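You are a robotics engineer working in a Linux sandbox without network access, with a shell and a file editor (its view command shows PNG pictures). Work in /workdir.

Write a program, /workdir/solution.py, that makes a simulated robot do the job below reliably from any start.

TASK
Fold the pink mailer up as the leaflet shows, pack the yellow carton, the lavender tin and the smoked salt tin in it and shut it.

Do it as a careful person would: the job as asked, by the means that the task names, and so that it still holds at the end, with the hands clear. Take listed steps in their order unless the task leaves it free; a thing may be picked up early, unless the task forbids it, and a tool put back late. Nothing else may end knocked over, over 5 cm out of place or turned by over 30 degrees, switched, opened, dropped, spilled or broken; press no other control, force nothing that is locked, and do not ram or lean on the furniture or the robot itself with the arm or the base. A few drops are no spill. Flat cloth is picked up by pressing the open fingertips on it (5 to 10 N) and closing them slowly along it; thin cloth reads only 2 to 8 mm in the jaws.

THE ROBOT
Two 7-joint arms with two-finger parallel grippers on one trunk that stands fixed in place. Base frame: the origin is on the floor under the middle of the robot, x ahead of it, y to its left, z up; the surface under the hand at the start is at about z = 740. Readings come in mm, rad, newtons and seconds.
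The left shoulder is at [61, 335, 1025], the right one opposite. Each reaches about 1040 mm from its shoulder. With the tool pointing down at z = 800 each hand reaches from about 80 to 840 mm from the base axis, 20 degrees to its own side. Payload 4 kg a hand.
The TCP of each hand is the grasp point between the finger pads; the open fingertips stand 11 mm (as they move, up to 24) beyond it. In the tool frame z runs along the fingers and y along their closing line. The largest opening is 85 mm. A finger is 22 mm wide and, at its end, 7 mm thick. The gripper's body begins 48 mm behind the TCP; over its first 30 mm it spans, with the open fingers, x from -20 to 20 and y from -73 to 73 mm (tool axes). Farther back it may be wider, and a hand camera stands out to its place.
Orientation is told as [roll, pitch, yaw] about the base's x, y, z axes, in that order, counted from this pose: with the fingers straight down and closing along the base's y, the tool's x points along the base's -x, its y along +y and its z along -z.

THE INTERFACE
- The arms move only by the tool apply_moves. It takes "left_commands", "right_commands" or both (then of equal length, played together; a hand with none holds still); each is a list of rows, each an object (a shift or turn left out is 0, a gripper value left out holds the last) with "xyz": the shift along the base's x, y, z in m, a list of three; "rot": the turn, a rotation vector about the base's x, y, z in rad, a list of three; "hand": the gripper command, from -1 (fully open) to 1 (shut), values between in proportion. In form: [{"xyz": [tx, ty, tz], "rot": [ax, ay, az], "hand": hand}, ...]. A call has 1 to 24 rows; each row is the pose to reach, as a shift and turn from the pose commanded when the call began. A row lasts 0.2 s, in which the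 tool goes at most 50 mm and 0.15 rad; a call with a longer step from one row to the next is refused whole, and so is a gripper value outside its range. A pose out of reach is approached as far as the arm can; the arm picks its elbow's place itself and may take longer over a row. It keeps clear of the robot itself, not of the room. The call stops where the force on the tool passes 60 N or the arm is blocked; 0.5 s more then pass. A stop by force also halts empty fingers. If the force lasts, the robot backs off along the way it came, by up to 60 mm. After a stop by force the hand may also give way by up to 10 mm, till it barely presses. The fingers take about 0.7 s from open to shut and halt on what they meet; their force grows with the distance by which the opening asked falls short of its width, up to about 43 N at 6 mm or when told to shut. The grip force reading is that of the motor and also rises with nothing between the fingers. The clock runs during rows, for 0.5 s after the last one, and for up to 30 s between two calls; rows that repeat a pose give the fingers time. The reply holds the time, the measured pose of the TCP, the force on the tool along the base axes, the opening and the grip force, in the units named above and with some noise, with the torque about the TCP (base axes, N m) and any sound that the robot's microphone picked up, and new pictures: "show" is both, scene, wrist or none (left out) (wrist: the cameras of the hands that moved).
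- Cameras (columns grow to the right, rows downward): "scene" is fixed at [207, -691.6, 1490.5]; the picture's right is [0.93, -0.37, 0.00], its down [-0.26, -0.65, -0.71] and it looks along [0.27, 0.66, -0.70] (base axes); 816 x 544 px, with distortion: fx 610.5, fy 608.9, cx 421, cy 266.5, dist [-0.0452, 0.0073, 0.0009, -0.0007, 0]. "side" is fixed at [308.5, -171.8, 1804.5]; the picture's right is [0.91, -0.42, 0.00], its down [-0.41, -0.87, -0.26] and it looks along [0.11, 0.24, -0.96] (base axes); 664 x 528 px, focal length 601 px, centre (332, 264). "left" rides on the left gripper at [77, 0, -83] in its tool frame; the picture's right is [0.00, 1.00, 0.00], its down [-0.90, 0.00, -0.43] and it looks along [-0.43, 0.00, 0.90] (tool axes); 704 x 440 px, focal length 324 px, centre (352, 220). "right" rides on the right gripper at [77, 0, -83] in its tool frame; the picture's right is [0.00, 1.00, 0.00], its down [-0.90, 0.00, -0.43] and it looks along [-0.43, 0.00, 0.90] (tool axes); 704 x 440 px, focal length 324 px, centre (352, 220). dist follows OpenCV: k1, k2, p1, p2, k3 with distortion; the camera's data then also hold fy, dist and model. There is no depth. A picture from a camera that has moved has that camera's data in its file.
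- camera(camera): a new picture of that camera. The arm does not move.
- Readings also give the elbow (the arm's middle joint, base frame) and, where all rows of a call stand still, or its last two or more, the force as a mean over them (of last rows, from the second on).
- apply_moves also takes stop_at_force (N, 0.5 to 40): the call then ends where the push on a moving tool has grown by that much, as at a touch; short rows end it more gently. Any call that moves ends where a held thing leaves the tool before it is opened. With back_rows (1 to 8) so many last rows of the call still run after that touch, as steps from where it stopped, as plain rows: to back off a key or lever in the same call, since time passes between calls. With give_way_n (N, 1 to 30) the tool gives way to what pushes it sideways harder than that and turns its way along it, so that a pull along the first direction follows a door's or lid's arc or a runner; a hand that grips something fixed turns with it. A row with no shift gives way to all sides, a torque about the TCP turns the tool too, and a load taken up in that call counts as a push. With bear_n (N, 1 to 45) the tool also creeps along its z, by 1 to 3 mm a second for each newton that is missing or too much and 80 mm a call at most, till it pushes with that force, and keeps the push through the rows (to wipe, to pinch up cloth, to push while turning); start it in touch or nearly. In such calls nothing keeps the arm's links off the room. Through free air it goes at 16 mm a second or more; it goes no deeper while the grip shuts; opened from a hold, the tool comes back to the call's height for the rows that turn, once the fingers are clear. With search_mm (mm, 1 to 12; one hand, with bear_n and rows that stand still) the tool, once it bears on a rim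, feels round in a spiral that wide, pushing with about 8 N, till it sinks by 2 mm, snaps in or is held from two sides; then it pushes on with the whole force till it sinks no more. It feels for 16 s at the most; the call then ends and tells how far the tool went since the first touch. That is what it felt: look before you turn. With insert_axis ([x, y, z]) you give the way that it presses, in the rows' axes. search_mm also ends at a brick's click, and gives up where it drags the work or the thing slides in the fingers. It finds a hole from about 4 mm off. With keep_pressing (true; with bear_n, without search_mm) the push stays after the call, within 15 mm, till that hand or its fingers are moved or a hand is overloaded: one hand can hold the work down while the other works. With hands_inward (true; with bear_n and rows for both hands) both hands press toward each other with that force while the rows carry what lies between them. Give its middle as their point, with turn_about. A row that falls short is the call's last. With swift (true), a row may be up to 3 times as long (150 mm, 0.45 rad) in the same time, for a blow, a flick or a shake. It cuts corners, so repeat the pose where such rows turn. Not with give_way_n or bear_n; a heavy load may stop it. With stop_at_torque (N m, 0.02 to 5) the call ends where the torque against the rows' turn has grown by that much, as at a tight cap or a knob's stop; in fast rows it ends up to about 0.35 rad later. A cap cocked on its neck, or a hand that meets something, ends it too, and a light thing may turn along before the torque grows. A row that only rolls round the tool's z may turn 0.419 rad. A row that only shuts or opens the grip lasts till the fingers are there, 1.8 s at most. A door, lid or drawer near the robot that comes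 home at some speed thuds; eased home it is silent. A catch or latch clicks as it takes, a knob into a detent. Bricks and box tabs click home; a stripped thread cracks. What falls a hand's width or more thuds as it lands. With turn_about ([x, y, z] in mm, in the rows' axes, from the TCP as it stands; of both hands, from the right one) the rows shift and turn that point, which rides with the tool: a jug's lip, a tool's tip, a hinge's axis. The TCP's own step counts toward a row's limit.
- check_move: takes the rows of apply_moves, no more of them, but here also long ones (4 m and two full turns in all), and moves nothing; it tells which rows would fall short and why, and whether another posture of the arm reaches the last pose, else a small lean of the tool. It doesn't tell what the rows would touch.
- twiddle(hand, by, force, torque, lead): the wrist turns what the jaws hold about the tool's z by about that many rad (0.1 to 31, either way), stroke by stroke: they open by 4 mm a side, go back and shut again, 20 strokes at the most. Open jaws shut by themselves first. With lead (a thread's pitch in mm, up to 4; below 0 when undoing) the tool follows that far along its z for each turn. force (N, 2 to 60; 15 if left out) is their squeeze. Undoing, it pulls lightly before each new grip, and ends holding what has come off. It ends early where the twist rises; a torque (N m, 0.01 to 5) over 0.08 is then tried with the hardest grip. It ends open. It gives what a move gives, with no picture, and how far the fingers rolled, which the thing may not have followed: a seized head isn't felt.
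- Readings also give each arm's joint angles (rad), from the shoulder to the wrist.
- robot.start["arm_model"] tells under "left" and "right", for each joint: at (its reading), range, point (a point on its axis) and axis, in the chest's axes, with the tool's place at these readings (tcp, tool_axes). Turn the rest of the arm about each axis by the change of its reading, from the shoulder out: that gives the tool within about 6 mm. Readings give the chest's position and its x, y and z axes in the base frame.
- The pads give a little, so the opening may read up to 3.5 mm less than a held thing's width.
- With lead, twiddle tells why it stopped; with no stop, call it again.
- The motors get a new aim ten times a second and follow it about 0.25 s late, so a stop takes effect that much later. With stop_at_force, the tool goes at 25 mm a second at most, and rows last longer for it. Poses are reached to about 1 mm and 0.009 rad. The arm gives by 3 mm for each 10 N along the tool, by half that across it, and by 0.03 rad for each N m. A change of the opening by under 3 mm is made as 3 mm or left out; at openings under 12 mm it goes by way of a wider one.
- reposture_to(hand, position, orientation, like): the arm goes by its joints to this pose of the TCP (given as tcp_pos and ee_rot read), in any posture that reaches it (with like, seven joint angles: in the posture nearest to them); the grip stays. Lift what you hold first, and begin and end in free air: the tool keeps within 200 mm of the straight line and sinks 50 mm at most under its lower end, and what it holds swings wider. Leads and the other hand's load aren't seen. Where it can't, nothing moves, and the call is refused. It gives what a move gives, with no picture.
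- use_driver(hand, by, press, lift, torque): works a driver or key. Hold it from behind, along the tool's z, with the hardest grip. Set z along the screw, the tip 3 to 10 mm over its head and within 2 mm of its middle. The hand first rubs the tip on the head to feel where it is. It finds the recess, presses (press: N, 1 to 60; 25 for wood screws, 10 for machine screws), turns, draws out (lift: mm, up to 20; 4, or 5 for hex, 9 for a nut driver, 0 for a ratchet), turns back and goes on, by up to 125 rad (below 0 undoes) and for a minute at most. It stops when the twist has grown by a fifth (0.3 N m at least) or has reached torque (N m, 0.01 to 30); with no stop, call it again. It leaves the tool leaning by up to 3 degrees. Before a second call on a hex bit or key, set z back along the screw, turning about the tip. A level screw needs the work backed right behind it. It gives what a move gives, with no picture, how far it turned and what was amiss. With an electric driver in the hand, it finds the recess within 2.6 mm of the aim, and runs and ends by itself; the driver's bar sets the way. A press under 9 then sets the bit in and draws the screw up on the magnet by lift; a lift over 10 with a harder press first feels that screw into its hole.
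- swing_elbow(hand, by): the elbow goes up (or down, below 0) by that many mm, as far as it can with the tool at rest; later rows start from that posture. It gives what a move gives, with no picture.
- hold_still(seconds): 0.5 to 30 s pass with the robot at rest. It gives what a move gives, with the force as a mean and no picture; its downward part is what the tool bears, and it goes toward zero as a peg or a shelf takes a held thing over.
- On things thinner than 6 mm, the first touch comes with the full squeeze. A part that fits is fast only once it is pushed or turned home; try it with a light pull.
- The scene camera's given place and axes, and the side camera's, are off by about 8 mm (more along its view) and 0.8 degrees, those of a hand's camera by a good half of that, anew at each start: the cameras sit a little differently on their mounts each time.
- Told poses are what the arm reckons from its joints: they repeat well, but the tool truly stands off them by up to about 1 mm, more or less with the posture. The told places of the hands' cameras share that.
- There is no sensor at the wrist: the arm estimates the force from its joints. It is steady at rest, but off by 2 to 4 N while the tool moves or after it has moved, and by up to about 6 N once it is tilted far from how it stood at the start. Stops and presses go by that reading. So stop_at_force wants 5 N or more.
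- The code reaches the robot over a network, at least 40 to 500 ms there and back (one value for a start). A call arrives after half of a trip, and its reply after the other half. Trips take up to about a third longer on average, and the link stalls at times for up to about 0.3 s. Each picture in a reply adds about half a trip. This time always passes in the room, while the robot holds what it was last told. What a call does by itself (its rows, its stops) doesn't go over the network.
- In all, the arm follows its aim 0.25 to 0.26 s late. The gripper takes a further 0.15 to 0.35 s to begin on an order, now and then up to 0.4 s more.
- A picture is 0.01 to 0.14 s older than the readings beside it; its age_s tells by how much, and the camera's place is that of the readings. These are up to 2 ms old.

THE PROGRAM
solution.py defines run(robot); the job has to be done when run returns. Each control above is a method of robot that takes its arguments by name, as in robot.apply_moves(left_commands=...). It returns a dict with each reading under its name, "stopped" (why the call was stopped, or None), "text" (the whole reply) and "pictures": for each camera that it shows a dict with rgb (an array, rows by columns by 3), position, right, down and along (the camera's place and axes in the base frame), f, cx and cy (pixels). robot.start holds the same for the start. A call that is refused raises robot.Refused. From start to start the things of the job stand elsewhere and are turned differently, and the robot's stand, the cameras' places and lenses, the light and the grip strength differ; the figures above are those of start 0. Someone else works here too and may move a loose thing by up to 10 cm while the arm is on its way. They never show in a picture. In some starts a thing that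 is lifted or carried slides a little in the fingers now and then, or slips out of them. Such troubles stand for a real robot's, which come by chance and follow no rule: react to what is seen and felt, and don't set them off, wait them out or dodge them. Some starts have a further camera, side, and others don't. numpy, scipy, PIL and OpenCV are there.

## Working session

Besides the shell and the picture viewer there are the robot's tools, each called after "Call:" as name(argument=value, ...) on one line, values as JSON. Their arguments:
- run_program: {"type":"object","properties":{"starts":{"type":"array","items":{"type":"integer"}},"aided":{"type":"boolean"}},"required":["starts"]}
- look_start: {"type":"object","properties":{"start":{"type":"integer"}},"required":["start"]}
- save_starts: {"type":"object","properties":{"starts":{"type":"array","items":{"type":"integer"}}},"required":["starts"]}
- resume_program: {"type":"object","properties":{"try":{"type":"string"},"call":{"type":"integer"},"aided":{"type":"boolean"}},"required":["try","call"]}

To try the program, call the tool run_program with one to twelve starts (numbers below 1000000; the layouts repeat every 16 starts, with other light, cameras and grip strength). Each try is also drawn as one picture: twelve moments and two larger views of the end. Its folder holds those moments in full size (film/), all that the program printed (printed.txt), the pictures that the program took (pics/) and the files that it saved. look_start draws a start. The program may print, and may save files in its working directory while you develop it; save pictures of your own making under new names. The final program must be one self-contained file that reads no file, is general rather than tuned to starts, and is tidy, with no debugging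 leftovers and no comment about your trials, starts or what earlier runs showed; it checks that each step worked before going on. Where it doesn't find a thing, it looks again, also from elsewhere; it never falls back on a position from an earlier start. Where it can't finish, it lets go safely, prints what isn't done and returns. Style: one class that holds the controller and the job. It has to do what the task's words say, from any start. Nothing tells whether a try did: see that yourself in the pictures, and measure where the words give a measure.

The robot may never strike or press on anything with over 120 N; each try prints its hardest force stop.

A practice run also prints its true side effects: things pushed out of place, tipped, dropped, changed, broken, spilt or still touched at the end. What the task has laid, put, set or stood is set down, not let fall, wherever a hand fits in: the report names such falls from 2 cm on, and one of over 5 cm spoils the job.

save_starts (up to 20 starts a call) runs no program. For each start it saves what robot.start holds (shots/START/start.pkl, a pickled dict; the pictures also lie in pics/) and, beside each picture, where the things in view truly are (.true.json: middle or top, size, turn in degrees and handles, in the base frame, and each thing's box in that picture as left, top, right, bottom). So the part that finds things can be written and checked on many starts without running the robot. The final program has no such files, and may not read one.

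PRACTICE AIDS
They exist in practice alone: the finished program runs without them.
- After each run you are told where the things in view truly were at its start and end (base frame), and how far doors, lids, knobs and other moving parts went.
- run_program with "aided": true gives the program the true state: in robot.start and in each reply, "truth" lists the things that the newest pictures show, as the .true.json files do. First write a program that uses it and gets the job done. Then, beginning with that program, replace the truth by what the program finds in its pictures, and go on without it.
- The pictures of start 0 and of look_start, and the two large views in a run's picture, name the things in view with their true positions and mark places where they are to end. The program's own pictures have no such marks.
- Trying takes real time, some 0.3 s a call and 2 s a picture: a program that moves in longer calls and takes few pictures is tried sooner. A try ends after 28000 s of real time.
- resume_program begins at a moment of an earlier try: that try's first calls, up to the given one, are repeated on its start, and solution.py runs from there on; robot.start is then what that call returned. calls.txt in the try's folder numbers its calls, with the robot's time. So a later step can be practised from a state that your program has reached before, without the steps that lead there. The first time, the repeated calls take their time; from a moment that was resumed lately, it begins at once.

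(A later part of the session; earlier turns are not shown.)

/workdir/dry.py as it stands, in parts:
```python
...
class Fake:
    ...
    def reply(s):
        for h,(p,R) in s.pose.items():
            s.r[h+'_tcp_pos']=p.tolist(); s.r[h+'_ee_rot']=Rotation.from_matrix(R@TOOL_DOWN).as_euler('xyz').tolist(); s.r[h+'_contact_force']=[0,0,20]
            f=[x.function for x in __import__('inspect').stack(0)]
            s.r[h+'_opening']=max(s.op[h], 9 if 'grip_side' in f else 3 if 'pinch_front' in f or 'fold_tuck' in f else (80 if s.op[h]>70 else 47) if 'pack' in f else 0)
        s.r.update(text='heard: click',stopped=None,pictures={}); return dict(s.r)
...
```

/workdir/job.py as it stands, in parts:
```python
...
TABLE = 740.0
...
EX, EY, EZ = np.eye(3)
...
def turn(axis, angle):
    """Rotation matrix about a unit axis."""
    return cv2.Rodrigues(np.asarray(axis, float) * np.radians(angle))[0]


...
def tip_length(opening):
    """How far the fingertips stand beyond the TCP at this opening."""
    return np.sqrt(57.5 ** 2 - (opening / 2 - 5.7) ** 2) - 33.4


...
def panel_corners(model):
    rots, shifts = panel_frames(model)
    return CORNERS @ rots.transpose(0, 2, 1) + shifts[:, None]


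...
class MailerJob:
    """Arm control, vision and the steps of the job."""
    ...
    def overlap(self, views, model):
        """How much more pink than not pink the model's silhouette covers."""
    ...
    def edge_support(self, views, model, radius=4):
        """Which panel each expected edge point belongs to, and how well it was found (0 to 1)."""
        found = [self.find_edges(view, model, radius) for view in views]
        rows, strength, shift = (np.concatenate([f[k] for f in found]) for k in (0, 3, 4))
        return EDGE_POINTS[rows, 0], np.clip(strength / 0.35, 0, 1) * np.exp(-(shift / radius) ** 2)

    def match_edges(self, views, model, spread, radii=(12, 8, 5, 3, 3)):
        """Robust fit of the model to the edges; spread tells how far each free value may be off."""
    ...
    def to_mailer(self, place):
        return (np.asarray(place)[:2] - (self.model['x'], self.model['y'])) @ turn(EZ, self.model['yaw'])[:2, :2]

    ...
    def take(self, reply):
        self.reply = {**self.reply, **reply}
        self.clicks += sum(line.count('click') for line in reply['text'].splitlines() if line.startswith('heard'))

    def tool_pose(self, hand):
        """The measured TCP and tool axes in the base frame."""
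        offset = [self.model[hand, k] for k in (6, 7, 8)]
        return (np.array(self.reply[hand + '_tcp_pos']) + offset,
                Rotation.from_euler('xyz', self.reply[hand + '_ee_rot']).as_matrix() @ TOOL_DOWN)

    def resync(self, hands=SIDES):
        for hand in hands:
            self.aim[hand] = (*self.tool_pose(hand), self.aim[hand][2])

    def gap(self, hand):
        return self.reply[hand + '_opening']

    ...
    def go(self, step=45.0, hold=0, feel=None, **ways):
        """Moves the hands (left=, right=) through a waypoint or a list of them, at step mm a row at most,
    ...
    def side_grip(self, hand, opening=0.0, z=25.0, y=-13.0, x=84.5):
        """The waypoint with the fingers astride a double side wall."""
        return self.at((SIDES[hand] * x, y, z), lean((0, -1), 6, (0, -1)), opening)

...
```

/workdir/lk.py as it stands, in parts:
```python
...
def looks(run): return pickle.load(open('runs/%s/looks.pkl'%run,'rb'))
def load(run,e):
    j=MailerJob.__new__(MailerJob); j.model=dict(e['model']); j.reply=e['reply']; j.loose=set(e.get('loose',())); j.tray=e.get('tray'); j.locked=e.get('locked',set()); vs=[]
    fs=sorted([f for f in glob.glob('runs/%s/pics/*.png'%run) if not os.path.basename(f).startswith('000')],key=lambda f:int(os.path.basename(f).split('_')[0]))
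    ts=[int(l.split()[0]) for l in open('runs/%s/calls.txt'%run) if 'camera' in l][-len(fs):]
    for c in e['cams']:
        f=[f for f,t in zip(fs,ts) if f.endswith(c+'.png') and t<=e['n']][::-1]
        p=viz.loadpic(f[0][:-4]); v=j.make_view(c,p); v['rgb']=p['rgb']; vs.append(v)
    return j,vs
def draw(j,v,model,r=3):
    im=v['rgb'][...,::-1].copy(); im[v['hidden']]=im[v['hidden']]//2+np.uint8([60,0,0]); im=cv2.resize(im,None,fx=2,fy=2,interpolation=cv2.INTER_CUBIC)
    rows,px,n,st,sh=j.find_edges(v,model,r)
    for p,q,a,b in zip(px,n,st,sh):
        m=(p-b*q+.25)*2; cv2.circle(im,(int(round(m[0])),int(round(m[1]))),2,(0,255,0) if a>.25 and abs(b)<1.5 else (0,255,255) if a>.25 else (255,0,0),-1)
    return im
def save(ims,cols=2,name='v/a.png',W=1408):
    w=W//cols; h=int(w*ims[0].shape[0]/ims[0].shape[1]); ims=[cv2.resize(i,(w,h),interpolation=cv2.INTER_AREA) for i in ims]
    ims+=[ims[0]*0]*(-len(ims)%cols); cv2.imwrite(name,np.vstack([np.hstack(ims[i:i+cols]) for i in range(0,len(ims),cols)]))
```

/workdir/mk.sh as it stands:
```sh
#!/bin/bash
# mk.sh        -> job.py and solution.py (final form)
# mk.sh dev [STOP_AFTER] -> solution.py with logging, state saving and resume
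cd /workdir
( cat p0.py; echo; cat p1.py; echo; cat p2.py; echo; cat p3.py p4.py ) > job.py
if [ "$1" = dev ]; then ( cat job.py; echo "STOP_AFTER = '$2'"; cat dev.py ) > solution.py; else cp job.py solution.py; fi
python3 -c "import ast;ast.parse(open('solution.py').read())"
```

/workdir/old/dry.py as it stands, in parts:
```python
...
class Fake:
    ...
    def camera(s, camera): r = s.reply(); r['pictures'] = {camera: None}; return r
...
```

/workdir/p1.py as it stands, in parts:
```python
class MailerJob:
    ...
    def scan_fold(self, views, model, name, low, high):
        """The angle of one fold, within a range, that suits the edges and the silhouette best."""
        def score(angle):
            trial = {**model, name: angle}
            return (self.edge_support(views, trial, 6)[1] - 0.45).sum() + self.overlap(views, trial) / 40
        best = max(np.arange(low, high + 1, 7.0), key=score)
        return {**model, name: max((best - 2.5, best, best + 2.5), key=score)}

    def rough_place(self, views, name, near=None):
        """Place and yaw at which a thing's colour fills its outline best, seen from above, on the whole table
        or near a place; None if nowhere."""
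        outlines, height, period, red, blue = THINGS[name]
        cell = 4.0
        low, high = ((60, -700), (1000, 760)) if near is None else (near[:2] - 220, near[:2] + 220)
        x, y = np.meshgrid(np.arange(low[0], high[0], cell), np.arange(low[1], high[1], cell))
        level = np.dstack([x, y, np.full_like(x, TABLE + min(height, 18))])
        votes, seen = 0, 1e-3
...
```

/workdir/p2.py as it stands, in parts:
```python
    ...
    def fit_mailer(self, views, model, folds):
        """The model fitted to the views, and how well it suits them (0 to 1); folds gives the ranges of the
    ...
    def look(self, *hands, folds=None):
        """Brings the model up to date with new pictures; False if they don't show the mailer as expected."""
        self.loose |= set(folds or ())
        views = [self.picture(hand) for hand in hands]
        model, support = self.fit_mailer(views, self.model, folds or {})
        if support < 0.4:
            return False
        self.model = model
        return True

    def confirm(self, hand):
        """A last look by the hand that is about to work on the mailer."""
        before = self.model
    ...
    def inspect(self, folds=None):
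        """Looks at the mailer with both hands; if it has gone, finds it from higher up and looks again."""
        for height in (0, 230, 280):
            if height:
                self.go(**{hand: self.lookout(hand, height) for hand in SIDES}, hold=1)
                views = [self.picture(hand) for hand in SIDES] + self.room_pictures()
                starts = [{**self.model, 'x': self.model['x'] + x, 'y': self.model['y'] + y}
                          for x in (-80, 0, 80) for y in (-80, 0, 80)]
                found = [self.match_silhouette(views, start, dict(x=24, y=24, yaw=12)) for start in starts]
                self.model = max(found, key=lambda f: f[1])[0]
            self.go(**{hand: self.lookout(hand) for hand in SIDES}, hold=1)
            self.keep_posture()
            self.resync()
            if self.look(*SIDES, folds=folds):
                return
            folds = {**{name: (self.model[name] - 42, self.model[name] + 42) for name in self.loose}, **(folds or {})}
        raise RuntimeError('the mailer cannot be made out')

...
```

```bash
cd /workdir && awk '/===== folding the right wall/,/===== folding the left wall/' runs/049_start38/log.txt | cut -c1-200 | head -100
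```

```text
[101 232s] ===== folding the right wall
[102 235s]   go L [-53.4 -58.4  79.8] F[-0.6  1.  -0.4] o50.4 R [150.2 -15.  150.4] F[-0.3  0.2 -0.1] o30.3
[103 237s]   go L [-31.7 -54.6  26.9] F[-0.8 -0.7  0.3] o2.7 R [150.1 -15.1 150.3] F[-1.5  2.1  0.5] o30.3
[104 239s]   go L [-32.3 -54.5  27.1] F[-0.8  1.9 -0.2] o2.7 R [150.2 -14.9 149.6] F[-0.6 -0.6 -0.5] o30.3
[105 239s] LOOK r sup 0.95 cpu 0.0 x=424 y=258 yaw=-90 front=90 back=90 lfe=87 lbe=87 rfe=87 rbe=94
[106 242s]   go L [-36.9 -53.6  51.9] F[-0.2  0.3 -1.8] o2.7 R [240.3 -10.3  13.5] F[-0.3  0.   0.7] o0.0
[107 242s]   go L [-37.  -53.5  52.8] F[-0.7  0.2 -2. ] o2.7 R [191.7  -9.2  12.7] F[-1.   1.2  0.2] o0.0
[108 244s]   go L [-32.  -53.2  27.6] F[ 0.3 -0.5  0.5] o2.7 R [191.9  -9.9  12.7] F[-1.   2.  -0.3] o0.0
[109 249s]   go L [-32.  -53.8  27.1] F[ 1.  -0.2  0.6] o2.7 R [215.  -11.5 119.6] F[-0.3  1.7 -1.4] o30.0
[110 249s] LOOK r sup 0.95 cpu 0.2 x=424 y=258 yaw=-90 front=91 back=90 lfe=87 lbe=87 rfe=87 rbe=94 ro=41(11) rt=1 ri=1
[111 253s]   go L [-31.9 -53.8  27.1] F[ 1.6 -0.6 -0.3] o2.7 R [241.  -12.1  30.5] F[-0.4  2.3  1.5] o54.9
[112 256s]   go L [-32.1 -53.9  27. ] F[ 0.2 -0.6 -0.1] o2.7 R [101.6 -10.4  91.1] F[ 0.3  2.2 -0.4] o54.9
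[113 258s]   go L [-31.3 -53.9  26.7] F[ 1.5 -0.4 -0.4] o2.7 R [ 70.7 -12.   57. ] F[-0.1  0.9  2.7] o55.2
[114 260s]   go L [-31.3 -53.7  26.5] F[ 0.4  0.  -1. ] o2.7 R [ 76.  -12.8  19.6] F[-0.1 -0.4  2.7] o30.0
[115 263s]   go L [-31.3 -53.5  27.3] F[-0.2  0.2  0.7] o2.7 R [ 85.3 -12.8  24.7] F[ 0.8  0.2 -2.6] o9.3
[116 265s]   go L [-30.5 -53.2  27.4] F[ 1.4  0.8 -1.1] o2.7 R [ 83.3 -13.3  19.9] F[-3.1  0.4  1.2] o15.6
[117 267s]   go L [-31.7 -53.9  27.2] F[-0.8  0.7 -0.9] o2.7 R [ 85.5 -12.6  74.1] F[-0.3  1.  -0.3] o24.0
[118 268s]   go L [-31.4 -53.8  27.3] F[-0.5  0.7 -0.5] o2.7 R [ 83.3 -12.8  73.9] F[-0.4  0.6  0. ] o0.0
[119 270s]   go L [-32.  -53.9  26.9] F[ 0.3  1.5 -1.9] o2.7 R [ 81.9 -12.5  65.3] F[ 2.7 -0.7 13.4] o0.0
[120 271s]   go L [-32.1 -53.9  26.9] F[-0.   1.4 -1.7] o2.7 R [ 81.7 -12.6  65.2] F[ 2.8 -0.4 17.6] o0.0
[121 272s]   go L [-32.1 -53.9  26.8] F[-0.4  1.6 -1.9] o2.7 R [ 81.4 -12.5  65. ] F[ 4.5 -1.2 23.6] o0.0
[122 274s]   go L [-32.2 -53.8  26.8] F[-1.   1.9 -2.2] o2.7 R [ 80.8 -12.4  64.9] F[ 5.7 -2.9 29.5] o0.0
[123 275s]   go L [-31.7 -54.   27.5] F[-0.   0.7  1.9] o2.7 R [100.2 -24.9 104.1] F[ 0.7 -0.5  0.3] o30.0
[124 277s]   go L [-32.  -54.5  27.1] F[-0.6  1.4  0.2] o49.5 R [100.4 -24.7 105. ] F[ 0.5  0.3 -0.4] o30.0
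[125 278s]   go L [-65.9 -55.  110.2] F[-0.5  0.9 -0.8] o49.5 R [100.4 -24.7 105. ] F[0.7 0.9 0.2] o30.0
[126 281s]   go L [-150.2  -15.9  150.2] F[ 0.3  1.3 -0.7] o31.5 R [150.3 -14.2 149.6] F[-0.4  1.7 -0.9] o30.0
[128 281s] LOOK lr sup 0.93 cpu 0.3 x=425 y=258 yaw=-90 front=89 back=90 lfe=86 lbe=87 rfe=87 rbe=94 ro=51 rt=42(51) ri=53(59)
[129 284s]   go L [-52.3 -54.4  79.9] F[-1.   0.2 -0.4] o50.1 R [150.  -15.8 149.6] F[-0.6  1.5 -0.8] o30.0
[130 286s]   go L [-32.2 -54.1  27. ] F[-0.4  0.5  0.1] o2.7 R [149.9 -15.8 149.5] F[ 0.   1.3 -0.6] o30.0
[131 288s]   go L [-32.7 -53.7  27. ] F[-1.5 -0.1  2.6] o2.7 R [150.1 -14.9 150.4] F[ 0.2 -0.9  1.5] o30.0
[132 288s] LOOK r sup 0.93 cpu 0.0 x=426 y=259 yaw=-90 front=90 back=90 lfe=86 lbe=87 rfe=87 rbe=94 ro=49 rt=42(51) ri=54(59)
[133 292s]   go L [-30.6 -54.8  27. ] F[0.1 0.5 0.1] o2.7 R [196.5 -11.6  46.1] F[ 0.3  1.3 -0.4] o54.9
[134 295s]   go L [-29.8 -54.4  27. ] F[-1.5  0.3 -0.5] o2.7 R [ 68.5 -11.9  57.8] F[ 1.3 -0.5  1.4] o55.2
[135 296s]   go L [-29.7 -54.4  27.1] F[-0.4  0.2 -0.1] o2.7 R [ 71.4 -11.5  56. ] F[0.7 0.8 0.4] o55.2
[136 298s]   go L [-30.  -54.6  27. ] F[-0.1  0.7 -0.1] o2.7 R [ 76.3 -13.8  20.1] F[ 1.2 -0.2  1.3] o30.0
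[137 301s]   go L [-30.6 -54.4  27.6] F[-2.1  0.1  1.6] o2.7 R [ 85.8 -13.2  25.2] F[ 1.5  0.5 -0.6] o9.6
[138 303s]   go L [-30.2 -54.7  27.2] F[-1.5  0.1  0.2] o2.7 R [ 84.1 -13.5  20.8] F[ 1.  -0.2 -0.1] o13.2
[139 304s]   go L [-30.  -54.7  27. ] F[-0.6  0.2  0.2] o2.7 R [ 85.  -13.4  74.3] F[-0.2  0.6 -1.5] o24.3
[140 306s]   go L [-30.1 -54.7  27. ] F[-0.8  0.1  0.2] o2.7 R [ 83.1 -13.6  74.2] F[ 0.7 -0.1 -0.2] o0.0
[141 307s]   go L [-30.1 -54.7  26.9] F[-0.8  0.7  0.2] o2.7 R [ 81.  -13.1  66.3] F[ 0.6 -1.  11.8] o0.0
[142 308s]   go L [-30.1 -54.7  26.9] F[-0.9  0.9  0.2] o2.7 R [ 80.5 -13.2  65.9] F[ 2.6 -3.2 18.2] o0.0
[143 310s]   go L [-30.1 -54.8  26.9] F[-1.   1.   0.2] o2.7 R [ 80.2 -13.1  65.5] F[ 2.5 -3.  22.5] o0.0
[144 311s]   go L [-30.1 -54.8  26.9] F[-1.8  1.2  0.2] o2.7 R [ 80.  -13.1  65.3] F[ 4.8 -3.9 28.6] o0.0
[145 313s]   go L [-30.  -54.7  27. ] F[-0.8  0.5 -0.1] o2.7 R [100.3 -25.3 105.7] F[-0.9 -1.1  1.8] o30.0
[146 314s]   go L [-32.  -54.2  27.3] F[0.4 0.6 0.7] o50.1 R [100.2 -25.3 105.4] F[-0.9 -1.1  1.8] o30.0
[147 315s]   go L [-65.5 -53.9 110.1] F[ 0.7  0.6 -1.4] o50.1 R [100.2 -25.4 105.5] F[-0.5 -1.2  1.2] o30.0
[148 319s]   go L [-150.3  -15.4  149.7] F[-0.7 -0.  -0.9] o29.1 R [150.7 -14.8 150.5] F[ 0.6 -0.2 -0.4] o30.0
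[150 319s] LOOK lr sup 0.93 cpu 0.3 x=426 y=257 yaw=-90 front=90 back=90 lfe=86 lbe=86 rfe=87 rbe=94(90) ro=90 rt=53(70) ri=54(109)
[151 321s]   go L [-52.8 -54.6  80.8] F[-0.4  0.5 -0.9] o50.1 R [148.8 -15.5 150.5] F[-0.3  0.   0.1] o30.0
[152 323s]   go L [-31.8 -53.7  27. ] F[ 0.5  1.7 -1.2] o2.7 R [148.7 -15.5 150.5] F[ 0.6 -0.2 -0.1] o30.0
[153 325s]   go L [-31.8 -54.   27. ] F[ 0.1  1.6 -0.1] o2.7 R [149.3 -15.1 149.5] F[0.8 1.1 0.2] o30.0
[154 325s] LOOK r sup 0.92 cpu 0.0 x=425 y=257 yaw=-90 front=89 back=90 lfe=86 lbe=86 rfe=87 rbe=94(90) ro=90 rt=53(70) ri=54(109)
[155 329s]   go L [-32.  -54.1  27. ] F[-0.2  0.7 -1. ] o2.7 R [196.  -12.1  46.2] F[ 0.   1.  -0.2] o56.1
[156 332s]   go L [-31.8 -54.2  27. ] F[ 0.   0.7 -1.1] o2.7 R [ 67.7 -11.6  57.4] F[-0.4  0.6  0.4] o56.1
[157 334s]   go L [-31.8 -54.2  27. ] F[-0.3  0.9 -1. ] o2.7 R [ 70.5 -11.6  56.4] F[-0.8  1.   2. ] o56.1
[158 336s]   go L [-32.  -54.1  27. ] F[-0.7  0.3 -1.1] o2.7 R [ 75.5 -13.5  19.1] F[-0.1  0.1  0.1] o28.5
[159 339s]   go L [-31.3 -53.7  28.4] F[-2.2 -0.5  3.2] o2.7 R [ 85.1 -13.3  24.2] F[ 2.8  0.1 -3.8] o9.3
[160 341s]   go L [-31.6 -54.   27. ] F[-1.   0.3  0.4] o2.7 R [ 84.1 -12.9  20.2] F[ 0.3 -0.9  0.5] o12.9
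[161 343s]   go L [-31.7 -53.9  27. ] F[-0.9  0.4  0. ] o2.7 R [ 84.1 -13.   74.4] F[-0.3 -0.1  0. ] o23.7
[162 344s]   go L [-31.8 -54.   27. ] F[-0.9  0.2  0. ] o2.7 R [ 82.4 -13.4  74.2] F[-0.6  0.1 -0.5] o0.0
[163 346s]   go L [-32.  -54.   26.9] F[-2.3  0.9  0.3] o2.7 R [ 81.3 -12.9  67.1] F[ 3.8 -2.5 15.4] o0.0
[164 347s]   go L [-32.  -54.   26.8] F[-3.   1.2  0.3] o2.7 R [ 81.3 -12.9  67. ] F[ 5.4 -2.7 21.7] o0.0
[165 348s]   go L [-32.1 -54.   26.8] F[-3.2  1.3  0.3] o2.7 R [ 81.2 -12.9  66.9] F[ 7.3 -3.6 27.6] o0.0
[166 350s]   go L [-32.1 -54.   26.8] F[-3.4  1.4  0.3] o2.7 R [ 80.9 -12.8  66.8] F[ 9.3 -4.3 33.6] o0.0
[167 351s]   go L [-31.7 -54.   27. ] F[-0.9 -0.5  0. ] o2.7 R [ 99.5 -25.  105.3] F[-0.4  0.   0. ] o30.0
[168 353s]   go L [-32.  -53.9  27.2] F[-0.5  0.1  0.6] o50.4 R [ 99.4 -25.  105. ] F[-0.5  0.1 -0.1] o30.0
[169 354s]   go L [-64.9 -54.1 110.6] F[ 0.4  1.3 -0.5] o50.4 R [ 99.3 -25.  105. ] F[-0.9  0.4 -0.5] o30.0
[170 357s]   go L [-149.7  -14.1  150.5] F[ 0.6 -0.2 -1.8] o30.3 R [149.4 -15.9 149.8] F[ 0.8 -0.2  0.1] o30.0
[172 357s] LOOK lr sup 0.93 cpu 0.2 x=426 y=257 yaw=-90 front=89 back=90 lfe=86 lbe=87 rfe=87 rbe=94(90) ro=90 rt=54(70) ri=54(109)
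[173 360s]   go L [-53.  -55.5  80.4] F[-0.9  1.5 -0.9] o50.1 R [149.1 -15.6 149.9] F[-0.3  0.4 -0.1] o30.0
[174 362s]   go L [-31.9 -53.9  26.6] F[0.9 1.4 1.4] o2.7 R [149.  -15.7 149.8] F[-0.3  0.5  0.1] o30.0
[175 364s]   go L [-31.6 -53.5  26.6] F[0.9 1.4 1.2] o2.7 R [149.8 -14.9 149.7] F[-0.4  0.4  0.3] o30.0
[176 364s] LOOK r sup 0.92 cpu 0.0 x=426 y=257 yaw=-90 front=90 back=90 lfe=86 lbe=87 rfe=87 rbe=94(90) ro=89 rt=54(70) ri=54(109)
[177 368s]   go L [-32.2 -54.9  26.5] F[ 1.   1.  -0.2] o2.7 R [196.9 -11.6  46.6] F[ 0.1  0.3 -0.1] o56.1
[178 371s]   go L [-32.3 -55.   26.5] F[ 1.   0.7 -0.2] o2.7 R [ 68.4 -11.1  56.9] F[-1.8  0.4  0.7] o56.1
[179 372s]   go L [-32.2 -54.9  26.5] F[ 1.3  0.8 -0.2] o2.7 R [ 71.1 -11.1  57.2] F[-0.5  0.8 -0.1] o56.1
[180 375s]   go L [-31.8 -55.   26.4] F[ 0.7  1.5 -0.1] o2.7 R [ 76.1 -13.2  19.6] F[-1.3  0.2 -0.7] o29.7
[181 377s]   go L [-31.5 -54.7  26.7] F[2.7 0.2 0.6] o2.7 R [ 84.7 -13.4  25.4] F[-2.   0.7  0. ] o9.3
[182 379s]   go L [-32.1 -54.6  26.4] F[ 1.2  0.2 -0.3] o2.7 R [ 84.7 -13.   20.1] F[-0.5 -0.1  0.4] o13.2
[183 380s]   go L [-32.1 -54.6  26.5] F[ 1.3  0.2 -0.3] o2.7 R [ 85.8 -12.7  74.8] F[1.  0.6 0.4] o24.0
[184 382s]   go L [-32.  -54.6  26.5] F[ 1.2  0.2 -0.3] o2.7 R [ 83.3 -13.   74.6] F[ 0.9  1.1 -0.3] o0.0
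[185 384s] heard: click, click
[185 384s]   go L [-32.  -54.6  26.3] F[ 1.2  1.  -0.2] o2.7 R [ 81.4 -12.8  65.9] F[ 1.8 -0.3 13.2] o0.0
[186 385s]   go L [-32.  -54.6  26.3] F[-0.2  0.8 -0.2] o2.7 R [ 81.3 -12.8  65.6] F[ 3.3 -0.3 17.9] o0.0
[187 386s]   go L [-32.1 -54.7  26.3] F[-0.7  0.9 -0.2] o2.7 R [ 81.  -12.6  64.9] F[ 5.1 -0.8 23.2] o0.0
[188 387s]   go L [-32.1 -54.7  26.3] F[-1.2  0.8  0.4] o2.7 R [ 81.  -12.6  64.7] F[ 5.8 -1.8 28.8] o0.0
[189 389s]   go L [-32.1 -54.7  26.4] F[ 1.  -0.1  0.6] o2.7 R [100.2 -25.  104.8] F[ 0.4  2.  -0.6] o30.0
[190 390s]   go L [-31.8 -54.2  27. ] F[-0.2  0.   1.4] o50.4 R [100.3 -24.9 104.8] F[ 0.4  1.9 -0.7] o30.0
[191 391s]   go L [-64.8 -54.3 109.8] F[-0.9 -0.4 -0.7] o50.4 R [100.3 -24.9 104.9] F[-0.2  1.3  0.2] o30.0
[192 395s]   go L [-149.5  -14.8  149.7] F[ 0.1 -0.7 -1.1] o29.1 R [150.1 -15.2 150.7] F[-0.2 -0.1  0.4] o30.0
[194 395s] LOOK lr sup 0.93 cpu 0.3 x=426 y=257 yaw=-90 front=89 back=90 lfe=86 lbe=87 rfe=90 rbe=90 ro=89 rt=90 ri=90(86)
[194 395s] ===== folding the left wall
```

```bash
cd /workdir && cat > t1.py <<'E'
from lk import *
ims=[]
run='049_start36'; L=looks(run); e=[e for e in L if e['n']==59][0]; j,vs=load(run,e)
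true={**e['fit'],**e['true']}
for v in vs: ims.append(draw(j,v,true))
run='049_start38'; L=looks(run); e=[e for e in L if e['n']==110][0]; j,vs=load(run,e)
true={**e['fit'],**e['true']}
ims.append(draw(j,vs[0],true)); ims.append(draw(j,vs[0],e['fit']))
save(ims)
E
python3 t1.py
```

```text
(no output)
```

View /workdir/v/a.png

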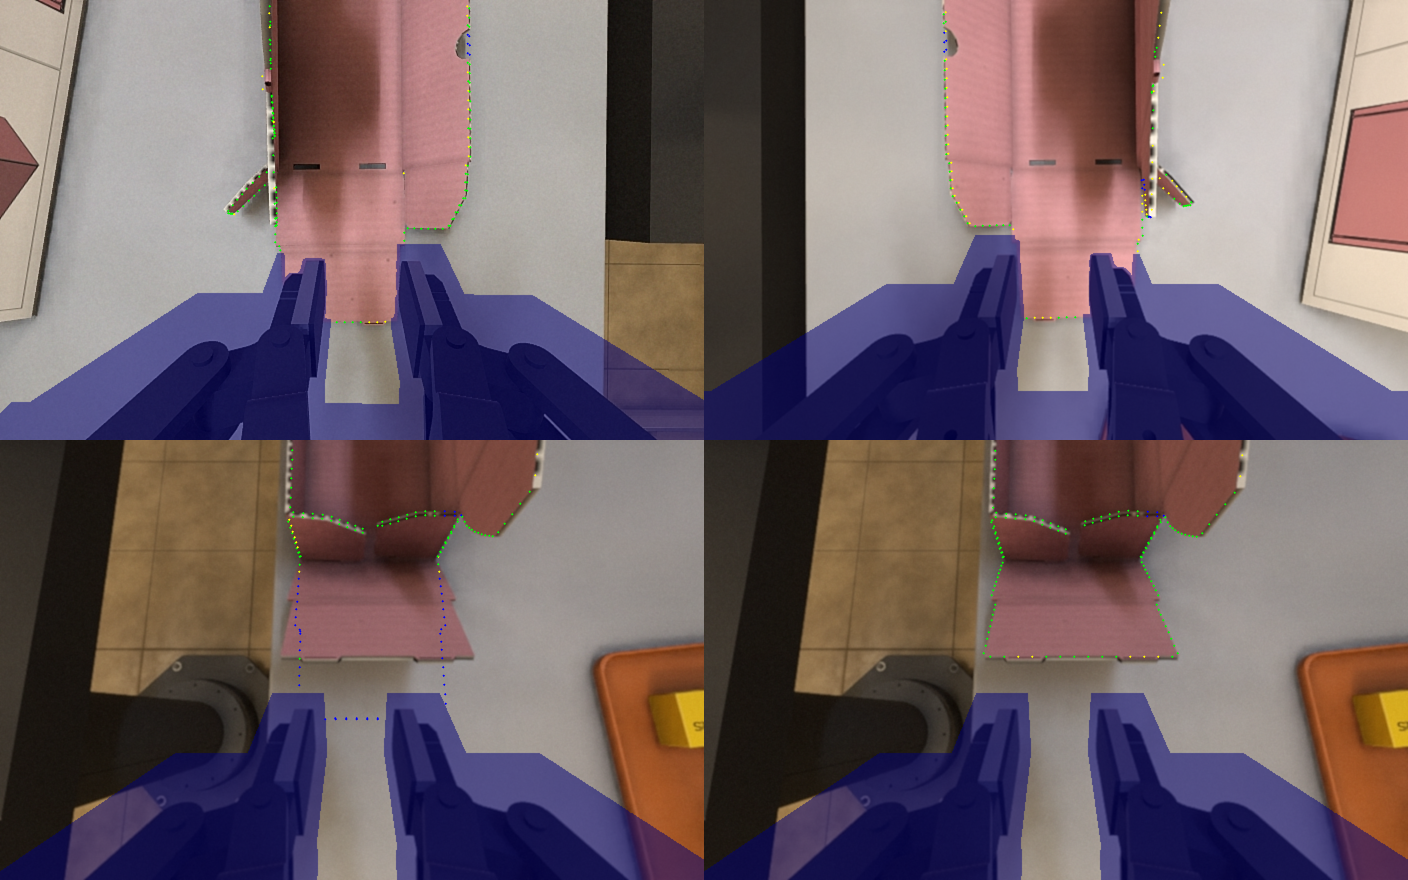

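```bash
cd /workdir && cat > t1.py <<'E'
from lk import *
run='049_start36'; L=looks(run); e=[e for e in L if e['n']==59][0]; j,vs=load(run,e)
m=e['model']; print({k:round(v,1) for k,v in m.items() if abs(v)>0.05}); print(e['folds'],e['loose'])
for a in range(70,135,4):
    t={**m,'back':a}; s=j.edge_support(vs,t,6)[1]
    t2={**t,'left back ear':-45,'right back ear':-45}; s2=j.edge_support(vs,t2,6)[1]
    print(a,len(s),'%.1f %.1f | %d %.1f %.1f'%((s-.45).sum(),j.overlap(vs,t)/40,len(s2),(s2-.45).sum(),j.overlap(vs,t2)/40))
t={**e['fit'],**e['true']}
t=j.match_edges(vs,t,dict(x=20,y=20,yaw=8,**dict.fromkeys(sorted(j.loose),5))); s=j.edge_support(vs,t)[1]; print(s.mean(),len(s),t['back'],t['x'])
s=j.edge_support(vs,e['fit'])[1]; print(s.mean(),len(s))
E
python3 t1.py; cat ev.py
```

```text
{'x': np.float64(430.7), 'y': np.float64(316.7), 'yaw': np.float64(-89.3), 'front': np.float64(54.7), 'back': 95.0, ('left', 0): np.float64(-3.9), ('left', 1): np.float64(0.5), ('left', 2): np.float64(-3.3), ('left', 3): np.float64(-0.3), ('left', 4): np.float64(-0.1), ('left', 5): np.float64(0.4), ('left', 6): np.float64(0.3), ('left', 7): np.float64(-1.3), ('left', 8): np.float64(0.1), ('right', 0): np.float64(1.0), ('right', 1): np.float64(1.5), ('right', 2): np.float64(-3.5), ('right', 3): np.float64(0.3), ('right', 4): np.float64(-0.2), ('right', 5): np.float64(0.1), ('right', 6): np.float64(-0.3), ('right', 7): np.float64(1.3), ('right', 8): np.float64(0.2)}
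{'back': (0, 130), 'left back ear': (-63, 0), 'right back ear': (-63, 0)} {'front', 'left back ear', 'back', 'right back ear'}
70 175 -25.6 16.8 | 199 -12.9 17.3
74 176 -25.0 25.2 | 190 -7.6 25.7
78 178 -26.0 36.4 | 183 -3.6 37.4
82 181 -27.4 51.6 | 176 0.2 53.2
86 182 -26.6 71.3 | 170 4.1 73.4
90 181 -17.9 92.8 | 162 3.8 94.3
94 181 -6.9 114.6 | 162 -1.7 115.4
98 174 -8.0 136.4 | 186 3.7 135.9
102 172 34.1 156.7 | 195 54.0 157.1
106 274 -23.7 157.1 | 246 -8.6 158.1
110 266 -29.3 157.1 | 235 -22.9 157.8
114 264 -29.3 157.1 | 226 -21.3 157.0
118 257 -26.5 156.8 | 248 -17.6 156.5
122 244 -27.1 151.0 | 240 -19.9 150.5
126 225 -28.3 143.1 | 237 -23.5 142.1
130 222 -27.0 134.8 | 236 -26.3 133.7
134 219 -28.2 127.1 | 234 -30.4 126.1
0.8921467611857994 266 101.01588176638366 431.34868076109217
0.5354643758601797 283
from lk import *
import sys
rng=np.random.default_rng(0); noise=float(sys.argv[1]); bad=0; N=0; errs=[]
for run in sys.argv[2:]:
    for e in looks(run):
        if 'fit' not in e or not e['true']: continue
        j,vs=load(run,e); f=dict(e['folds']); m=dict(e['model'])
        if any('ear' in k and f[k][1]>50 for k in f): f.update(front=(70,105),back=(70,105))
        m['x']+=rng.normal()*noise; m['y']+=rng.normal()*noise; m['yaw']+=rng.normal()*noise/3; j.loose|=set(f)
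        fit,sup=j.fit_mailer(vs,m,f); t=e['true']; N+=1; errs.append([fit[k]-t[k] for k in POSE])
        d={k:(round(fit[k]),round(t[k])) for k in t if (k in POSE or k in f) and abs(fit[k]-t[k])>(2.5 if k in POSE else 5)}
        if d or sup<.7: print(run,e['n'],''.join(c[0] for c in e['cams']),'%.2f'%sup,d)
print(N,np.mean(errs,0),np.std(errs,0))
```

```bash
cd /workdir && python3 - <<'E'
import re
p=open('p1.py').read()
old=p[p.index("        best = max(np.arange(low, high + 1, 7.0), key=score)"):p.index("    def rough_place")]
new='''        swing = abs(panel_corners({**model, name: model[name] + 1}) - panel_corners(model)).max()
        step = min(6 / swing, 7)
        best = max(np.arange(low, high + step / 2, step), key=score)
        return {**model, name: max(best + np.array([-1, 0, 1]) * step / 3, key=score)}

'''
p=p.replace(old,new); open('p1.py','w').write(p)
p=open('p2.py').read()
p=p.replace('''        model, support = self.fit_mailer(views, self.model, folds or {})
        if support < 0.4:
            return False
''','''        model, support = self.fit_mailer(views, self.model, folds or {})
        if support < 0.7:
            wide = {name: (self.model[name] - 42, self.model[name] + 42) for name in self.loose}
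            model, support = max((model, support), self.fit_mailer(views, self.model, {**wide, **(folds or {})}),
                                 key=lambda fit: fit[1])
        if support < 0.45:
            return False
''')
p=p.replace('''            folds = {**{name: (self.model[name] - 42, self.model[name] + 42) for name in self.loose}, **(folds or {})}
''','')
open('p2.py','w').write(p)
E
./mk.sh dev; cat > t2.py <<'E'
import glob,pickle,numpy as np
S=[]
for f in sorted(glob.glob('runs/04[6-9]*/looks.pkl')):
    for e in pickle.load(open(f,'rb')):
        if 'sup' in e:
            S.append(e['sup'])
            if e['sup']<0.72 and '36' not in f: print(f[5:-10],e['n'],e['cams'],'%.2f'%e['sup'],list(e['folds']))
print(len(S),np.percentile(S,[1,5,25,50]))
E
python3 t2.py | tail -40; time python3 ev.py 0 049_start36 049_start39 049_start44
```

```text
047_start19 89 ['left'] 0.70 []
047_start41 27 ['left'] 0.02 []
047_start41 37 ['left'] 0.03 []
047_start41 47 ['left'] 0.02 []
047_start41 53 ['left', 'right'] 0.51 ['back', 'front']
047_start41 56 ['left'] 0.03 []
047_start41 65 ['left'] 0.10 []
047_start41 74 ['left'] 0.01 []
048_start22 208 ['left'] 0.00 []
048_start22 216 ['left', 'right'] 0.03 []
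048_start22 224 ['left', 'right'] 0.01 []
049_start39 92 ['left'] 0.69 []
594 [0.03056722 0.78839544 0.8927637  0.91695176]
049_start36 62 r 0.36 {'x': (445, 432), 'y': (311, 317), 'yaw': (-95, -89)}
049_start36 68 lr 0.55 {}
049_start36 71 r 0.36 {'x': (445, 432), 'y': (311, 317), 'yaw': (-95, -89)}
049_start36 77 lr 0.48 {'x': (436, 433), 'front': (34, 45)}
049_start36 80 r 0.31 {'x': (448, 433), 'y': (310, 317), 'yaw': (-97, -89)}
049_start36 86 lr 0.48 {'x': (436, 433), 'front': (33, 45)}
049_start36 89 r 0.35 {'x': (448, 433), 'y': (311, 318), 'yaw': (-96, -89)}
049_start36 95 lr 0.52 {'front': (36, 45)}
049_start39 92 l 0.69 {}
049_start39 113 r 0.94 {'right outer': (41, 12)}
049_start39 139 l 0.97 {'left outer': (41, 10)}
049_start39 269 lr 0.97 {'tuck': (82, 88)}
049_start44 62 r 0.90 {'x': (435, 430)}
049_start44 110 r 0.94 {'right outer': (41, 11)}
049_start44 136 l 0.96 {'left outer': (41, 11)}
049_start44 264 lr 0.96 {'tuck': (97, 88)}
78 [ 0.7 -0.2 -0.4] [3.2 1.6 1.6]
real	0m29.919s
user	0m29.700s
sys	0m0.189s
```

```bash
cd /workdir
sed -n 130,146p runs/049_start38/calls.txt | cut -c1-150
cat > exp.py <<'E'
import glob, pickle
np.set_printoptions(precision=1, suppress=True, linewidth=200)
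def setup(robot, run, n):
    j = MailerJob(robot); e = [e for e in pickle.load(open('/workdir/runs/%s/looks.pkl' % run, 'rb')) if e['n'] <= n and 'fit' in e][-1]
    j.model = dict(e['fit']); j.resync(); return j
def tr(j, tag, cam='scene', hand='right'):
    r = j.robot.camera(camera=cam); j.take(r); t = r.get('truth') or []
    if isinstance(t, dict): t = t.get('things', t)
    p, R = j.tool_pose(hand); p = p + R[:, 2] * tip_length(min(j.gap(hand), 85))
    print(tag, np.array([*j.to_mailer(p), p[2] - TABLE]), 'F', turn(EZ, -j.model['yaw']) @ j.reply[hand + '_contact_force'], 'o%.1f' % j.gap(hand), 'clicks', j.clicks,
          *['%s=%.1f' % (''.join(w[0] for w in x['name'].split()[2:]), x['now']) for x in t if 'now' in x and (hand in x['name'] or x['name'].endswith(('front wall', 'back wall'))) and 'wing' not in x['name']])
E
cat > e.py <<'E'
def run(robot):
    j = setup(robot, '049_start38', 136); h = 'right'; j.aim['left'] = (*j.aim['left'][:2], 0.0); j.aim[h] = (*j.aim[h][:2], 30.0)
    tr(j, 'start', 'right')
    j.go(hold=4, **{h: [j.side_grip(h, o, z, x=min(85, 90.5 - o / 2)) for o, z in ((26, 20), (22, 21), (18, 23), (14, 25), (0, 26))]}); tr(j, 'squeezed', 'right')
    j.go(hold=3, **{h: [j.side_grip(h, 0, 24, x=85), j.side_grip(h, 13, 20, x=84)]}); tr(j, 'eased', 'right')
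    j.go(**{h: [j.side_grip(h, 24, 20, x=85)] * 2 + [j.side_grip(h, 24, 74, x=85)]}); tr(j, 'up', 'right')
    j.go(hold=3, **{h: j.side_grip(h, 0, 74, x=83)})
    for z in (57, 49):
        j.go(step=8, hold=2, **{h: j.side_grip(h, 0, z, x=82.5)}); tr(j, 'press', 'right')
E
cat job.py exp.py e.py > solution.py
```

```text
130 285.9 s apply_moves
131 287.9 s apply_moves
132 288.1 s camera
133 291.7 s apply_moves
134 294.7 s apply_moves
135 295.8 s apply_moves
136 298.4 s apply_moves
137 300.9 s apply_moves
138 302.6 s apply_moves
139 304.0 s apply_moves
140 305.5 s apply_moves
141 307.1 s apply_moves
142 308.4 s apply_moves
143 309.6 s apply_moves
144 310.9 s apply_moves
145 312.6 s apply_moves
146 313.9 s apply_moves
```

Call:
resume_program(try="049_start38", call=136, aided=true)

```text
start 38: the program ran to its end; ended at 310 s after 12 calls; force stops 0; side effects: gift box front is still touched; gift box right roll is still touched; picture: runs/050_start38/film.png
truly, at the start (base frame, mm): pink mailer middle [464.0, 229.0, 741.0], turned -73.0 degrees; yellow carton middle [673.0, 49.0, 755.0], turned -174.0 degrees; pink mailer inside top [468.0, 231.0, 743.0], turned -73.0 degrees; lavender tin middle [690.0, -110.0, 756.0], turned -174.0 degrees; smoked salt tin middle [682.0, -30.0, 756.0], turned -174.0 degrees; pink mailer left back ear middle [512.0, 358.0, 741.0], turned to 0.0 degrees (shut 90.0, open 0.0); pink mailer back wall middle [545.0, 254.0, 741.0], turned to -0.0 degrees (shut 90.0, open 0.0); pink mailer left lid wing middle [596.0, 373.0, 741.0], turned to 0.0 degrees (shut 90.0, open 0.0); pink mailer lid middle [624.0, 278.0, 741.0], turned to -0.0 degrees (shut 90.0, open 0.0); pink mailer left outer wall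 middle [429.0, 343.0, 741.0], turned to -0.0 degrees (shut 90.0, open 0.0); pink mailer left wall top middle [420.0, 376.0, 741.0], turned to 0.0 degrees (shut 90.0, open 0.0); pink mailer left inner wall middle [410.0, 408.0, 741.0], turned to 0.0 degrees (shut 90.0, open 0.0); pink mailer tuck flap middle [700.0, 301.0, 741.0], turned to -0.0 degrees (shut 90.0, open 0.0); pink mailer right back ear middle [575.0, 149.0, 741.0], turned to 0.0 degrees (shut 90.0, open 0.0); pink mailer right lid wing middle [653.0, 183.0, 741.0], turned to 0.0 degrees (shut 90.0, open 0.0); pink mailer left front ear middle [353.0, 309.0, 741.0], turned to -0.0 degrees (shut 90.0, open 0.0)
truly, at the end (base frame, mm): pink mailer middle [426.0, 258.0, 741.0], turned -90.0 degrees; yellow carton middle [673.0, 49.0, 755.0], turned -174.0 degrees; pink mailer inside top [430.0, 258.0, 743.0], turned -90.0 degrees; lavender tin middle [690.0, -110.0, 756.0], turned -174.0 degrees; smoked salt tin middle [682.0, -30.0, 756.0], turned -174.0 degrees; pink mailer right wall top middle [426.0, 173.0, 802.0], turned to 94.1 degrees (shut 90.0, open 0.0); pink mailer front wall middle [372.0, 258.0, 772.0], turned to 90.2 degrees (shut 90.0, open 0.0); pink mailer left front ear middle [396.0, 344.0, 771.0], turned to 85.9 degrees (shut 90.0, open 0.0); pink mailer right inner wall middle [426.0, 176.0, 772.0], turned to 86.2 degrees (shut 90.0, open 0.0); pink mailer right outer wall middle [426.0, 170.0, 772.0], turned to 90.5 degrees (shut 90.0, open 0.0); pink mailer right front ear middle [396.0, 173.0, 770.0], turned to 90.1 degrees (shut 90.0, open 0.0); pink mailer right back ear middle [456.0, 173.0, 771.0], turned to 90.1 degrees (shut 90.0, open 0.0); pink mailer right lid wing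 middle [480.0, 158.0, 855.0], turned to 0.2 degrees (shut 90.0, open 0.0); pink mailer left back ear middle [456.0, 344.0, 771.0], turned to 86.4 degrees (shut 90.0, open 0.0); pink mailer left outer wall middle [426.0, 377.0, 742.0], turned to 0.6 degrees (shut 90.0, open 0.0); pink mailer lid middle [480.0, 258.0, 855.0], turned to 0.6 degrees (shut 90.0, open 0.0)
truly, parts that move: pink mailer left back ear turns from 90 (shut) to 0 (open) degrees: 0 at the start, -78.8 to 158.7 on the way, 86.4 at the end; pink mailer back wall turns from 90 (shut) to 0 (open) degrees: -0 at the start, -0.1 to 163.7 on the way, 89.5 at the end; pink mailer left lid wing turns from 90 (shut) to 0 (open) degrees: 0 at the start, 0 to 0.8 on the way, 0.7 at the end; pink mailer lid turns from 90 (shut) to 0 (open) degrees: -0 at the start, -0.9 to 8.7 on the way, 0.6 at the end; pink mailer left outer wall turns from 90 (shut) to 0 (open) degrees: -0 at the start, -0 to 3.5 on the way, 0.6 at the end; pink mailer left wall top turns from 90 (shut) to 0 (open) degrees: 0 at the start, -0.7 to 1.4 on the way, 1.1 at the end; pink mailer left inner wall turns from 90 (shut) to 0 (open) degrees: 0 at the start, 0 to 1.2 on the way, 1.2 at the end; pink mailer tuck flap turns from 90 (shut) to 0 (open) degrees: -0 at the start, -0 to 2.7 on the way, 1 at the end
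start [ 76.4 -13.9  20.2] F [ 1.2 -0.2  1.3] o30.0 clicks 0 riw=80.6 rfe=89.5 row=89.6 rwt=75.0 fw=90.3 rbe=92.8 bw=89.5
squeezed [ 85.4 -12.1  25.7] F [ 2.8 -0.8  2.1] o9.3 clicks 0 riw=110.9 rwt=69.2 row=90.0 rfe=89.6 fw=90.4 rbe=89.6 bw=89.4
eased [ 83.9 -12.5  19.2] F [ 1.4 -1.2  0.2] o13.2 clicks 0 rfe=89.5 riw=103.8 row=89.7 rwt=75.3 fw=90.2 rbe=89.5 bw=89.5
up [ 85.  -12.6  73.2] F [ 0.9 -1.  -0.7] o24.3 clicks 0 rwt=75.6 fw=90.3 riw=103.5 row=89.7 rfe=89.5 rbe=89.5
press [ 81.2 -12.3  65.7] F [ 2.4 -1.7 13.6] o0.0 clicks 2 rwt=84.5 fw=90.3 riw=95.9 row=90.4 rfe=90.0 rbe=90.1
press [ 81.2 -12.4  64.7] F [ 6.5 -3.  23.5] o0.0 clicks 2 rwt=94.1 fw=90.2 riw=86.2 row=90.5 rfe=90.1 rbe=90.1
```

```bash
cd /workdir && cat > e.py <<'E'
def run(robot):
    j = setup(robot, '049_start38', 136); h = 'right'; j.aim['left'] = (*j.aim['left'][:2], 0.0); j.aim[h] = (*j.aim[h][:2], 30.0)
    j.go(hold=4, **{h: [j.side_grip(h, o, z, x=min(85, 90.5 - o / 2)) for o, z in ((26, 20), (22, 21), (18, 23), (14, 25), (0, 26))]}); tr(j, 'squeezed', 'right')
    j.go(hold=1, **{h: j.side_grip(h, 0, 24, x=90)}); tr(j, 'out', 'right')
    j.go(hold=3, **{h: j.side_grip(h, 13, 22, x=90)}); tr(j, 'open', 'right')
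    j.go(step=2, hold=1, **{h: j.side_grip(h, 13, 14, x=90)}); tr(j, 'down', 'right')
    j.go(step=2, hold=1, **{h: j.side_grip(h, 13, 10, x=84)}); tr(j, 'eased', 'right')
    j.go(**{h: [j.side_grip(h, 24, 12, x=85)] * 2 + [j.side_grip(h, 24, 74, x=85)]}); tr(j, 'up', 'right')
E
cat job.py exp.py e.py > solution.py
```

```text
(no output)
```

Call:
resume_program(try="049_start38", call=136, aided=true)

```text
start 38: the program ran to its end; ended at 310 s after 12 calls; force stops 0; side effects: gift box front is still touched; picture: runs/051_start38/film.png
truly, at the start (base frame, mm): pink mailer middle [464.0, 229.0, 741.0], turned -73.0 degrees; yellow carton middle [673.0, 49.0, 755.0], turned -174.0 degrees; pink mailer inside top [468.0, 231.0, 743.0], turned -73.0 degrees; lavender tin middle [690.0, -110.0, 756.0], turned -174.0 degrees; smoked salt tin middle [682.0, -30.0, 756.0], turned -174.0 degrees; pink mailer left back ear middle [512.0, 358.0, 741.0], turned to 0.0 degrees (shut 90.0, open 0.0); pink mailer back wall middle [545.0, 254.0, 741.0], turned to -0.0 degrees (shut 90.0, open 0.0); pink mailer left lid wing middle [596.0, 373.0, 741.0], turned to 0.0 degrees (shut 90.0, open 0.0); pink mailer lid middle [624.0, 278.0, 741.0], turned to -0.0 degrees (shut 90.0, open 0.0); pink mailer left outer wall middle [429.0, 343.0, 741.0], turned to -0.0 degrees (shut 90.0, open 0.0); pink mailer left wall top middle [420.0, 376.0, 741.0], turned to 0.0 degrees (shut 90.0, open 0.0); pink mailer left inner wall middle [410.0, 408.0, 741.0], turned to 0.0 degrees (shut 90.0, open 0.0); pink mailer tuck flap middle [700.0, 301.0, 741.0], turned to -0.0 degrees (shut 90.0, open 0.0); pink mailer right back ear middle [575.0, 149.0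, 741.0], turned to 0.0 degrees (shut 90.0, open 0.0); pink mailer right lid wing middle [653.0, 183.0, 741.0], turned to 0.0 degrees (shut 90.0, open 0.0); pink mailer left front ear middle [353.0, 309.0, 741.0], turned to -0.0 degrees (shut 90.0, open 0.0)
truly, at the end (base frame, mm): pink mailer middle [426.0, 257.0, 742.0], turned -90.0 degrees; yellow carton middle [673.0, 49.0, 755.0], turned -174.0 degrees; pink mailer inside top [430.0, 257.0, 743.0], turned -90.0 degrees; lavender tin middle [690.0, -110.0, 756.0], turned -174.0 degrees; smoked salt tin middle [682.0, -30.0, 756.0], turned -174.0 degrees; pink mailer right wall top middle [425.0, 172.0, 803.0], turned to 80.9 degrees (shut 90.0, open 0.0); pink mailer front wall middle [372.0, 257.0, 772.0], turned to 90.3 degrees (shut 90.0, open 0.0); pink mailer left front ear middle [396.0, 344.0, 771.0], turned to 85.9 degrees (shut 90.0, open 0.0); pink mailer right inner wall middle [425.0, 176.0, 774.0], turned to 98.3 degrees (shut 90.0, open 0.0); pink mailer right outer wall middle [425.0, 169.0, 772.0], turned to 89.6 degrees (shut 90.0, open 0.0); pink mailer right front ear middle [395.0, 172.0, 770.0], turned to 89.5 degrees (shut 90.0, open 0.0); pink mailer right lid wing middle [480.0, 158.0, 855.0], turned to 0.2 degrees (shut 90.0, open 0.0); pink mailer left back ear middle [456.0, 344.0, 771.0], turned to 86.4 degrees (shut 90.0, open 0.0); pink mailer left outer wall middle [426.0, 376.0, 742.0], turned to 0.6 degrees (shut 90.0, open 0.0); pink mailer lid middle [480.0, 257.0, 855.0], turned to 0.7 degrees (shut 90.0, open 0.0); pink mailer back wall middle [480.0, 257.0, 772.0], turned to 89.4 degrees (shut 90.0, open 0.0)
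truly, parts that move: pink mailer left back ear turns from 90 (shut) to 0 (open) degrees: 0 at the start, 0 to 86.4 on the way, 86.4 at the end; pink mailer back wall turns from 90 (shut) to 0 (open) degrees: -0 at the start, -0 to 89.5 on the way, 89.4 at the end; pink mailer left lid wing turns from 90 (shut) to 0 (open) degrees: 0 at the start, 0 to 0 on the way, 0 at the end; pink mailer lid turns from 90 (shut) to 0 (open) degrees: -0 at the start, -0 to 0.7 on the way, 0.7 at the end; pink mailer left outer wall turns from 90 (shut) to 0 (open) degrees: -0 at the start, -0 to 0.6 on the way, 0.6 at the end; pink mailer left wall top turns from 90 (shut) to 0 (open) degrees: 0 at the start, 0 to 1.1 on the way, 1.1 at the end; pink mailer left inner wall turns from 90 (shut) to 0 (open) degrees: 0 at the start, 0 to 0 on the way, 0 at the end; pink mailer tuck flap turns from 90 (shut) to 0 (open) degrees: -0 at the start, -0 to -0 on the way, -0 at the end
squeezed [ 85.3 -12.2  25.7] F [1.8 1.3 0.3] o9.3 clicks 0 riw=110.6 rwt=69.5 row=90.1 rfe=89.6 fw=90.4 bw=89.5
out [ 87.2 -12.7  25.5] F [-2.   0.5  2.2] o9.3 clicks 0 riw=110.7 rwt=69.3 row=90.0 rfe=89.5 fw=90.4 bw=89.5
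open [ 89.4 -13.2  21.1] F [-2.5 -0.4 -0.6] o13.5 clicks 0 rfe=89.5 riw=103.0 row=89.8 rwt=77.3 fw=90.3 bw=89.4
down [ 89.1 -12.4  15.1] F [-2.4  0.3  1.9] o13.5 clicks 2 rfe=89.5 row=89.7 riw=99.8 rwt=80.6 fw=90.3 bw=89.4
eased [ 84.  -12.1   8.8] F [ 1.  -0.1 -0.9] o13.2 clicks 2 rfe=89.5 riw=98.3 row=89.6 rwt=80.9 fw=90.3 bw=89.4
up [ 85.2 -12.6  73.9] F [-0.2  0.8  1.1] o24.3 clicks 2 rwt=80.9 fw=90.3 riw=98.3 row=89.6 rfe=89.5 bw=89.4
```

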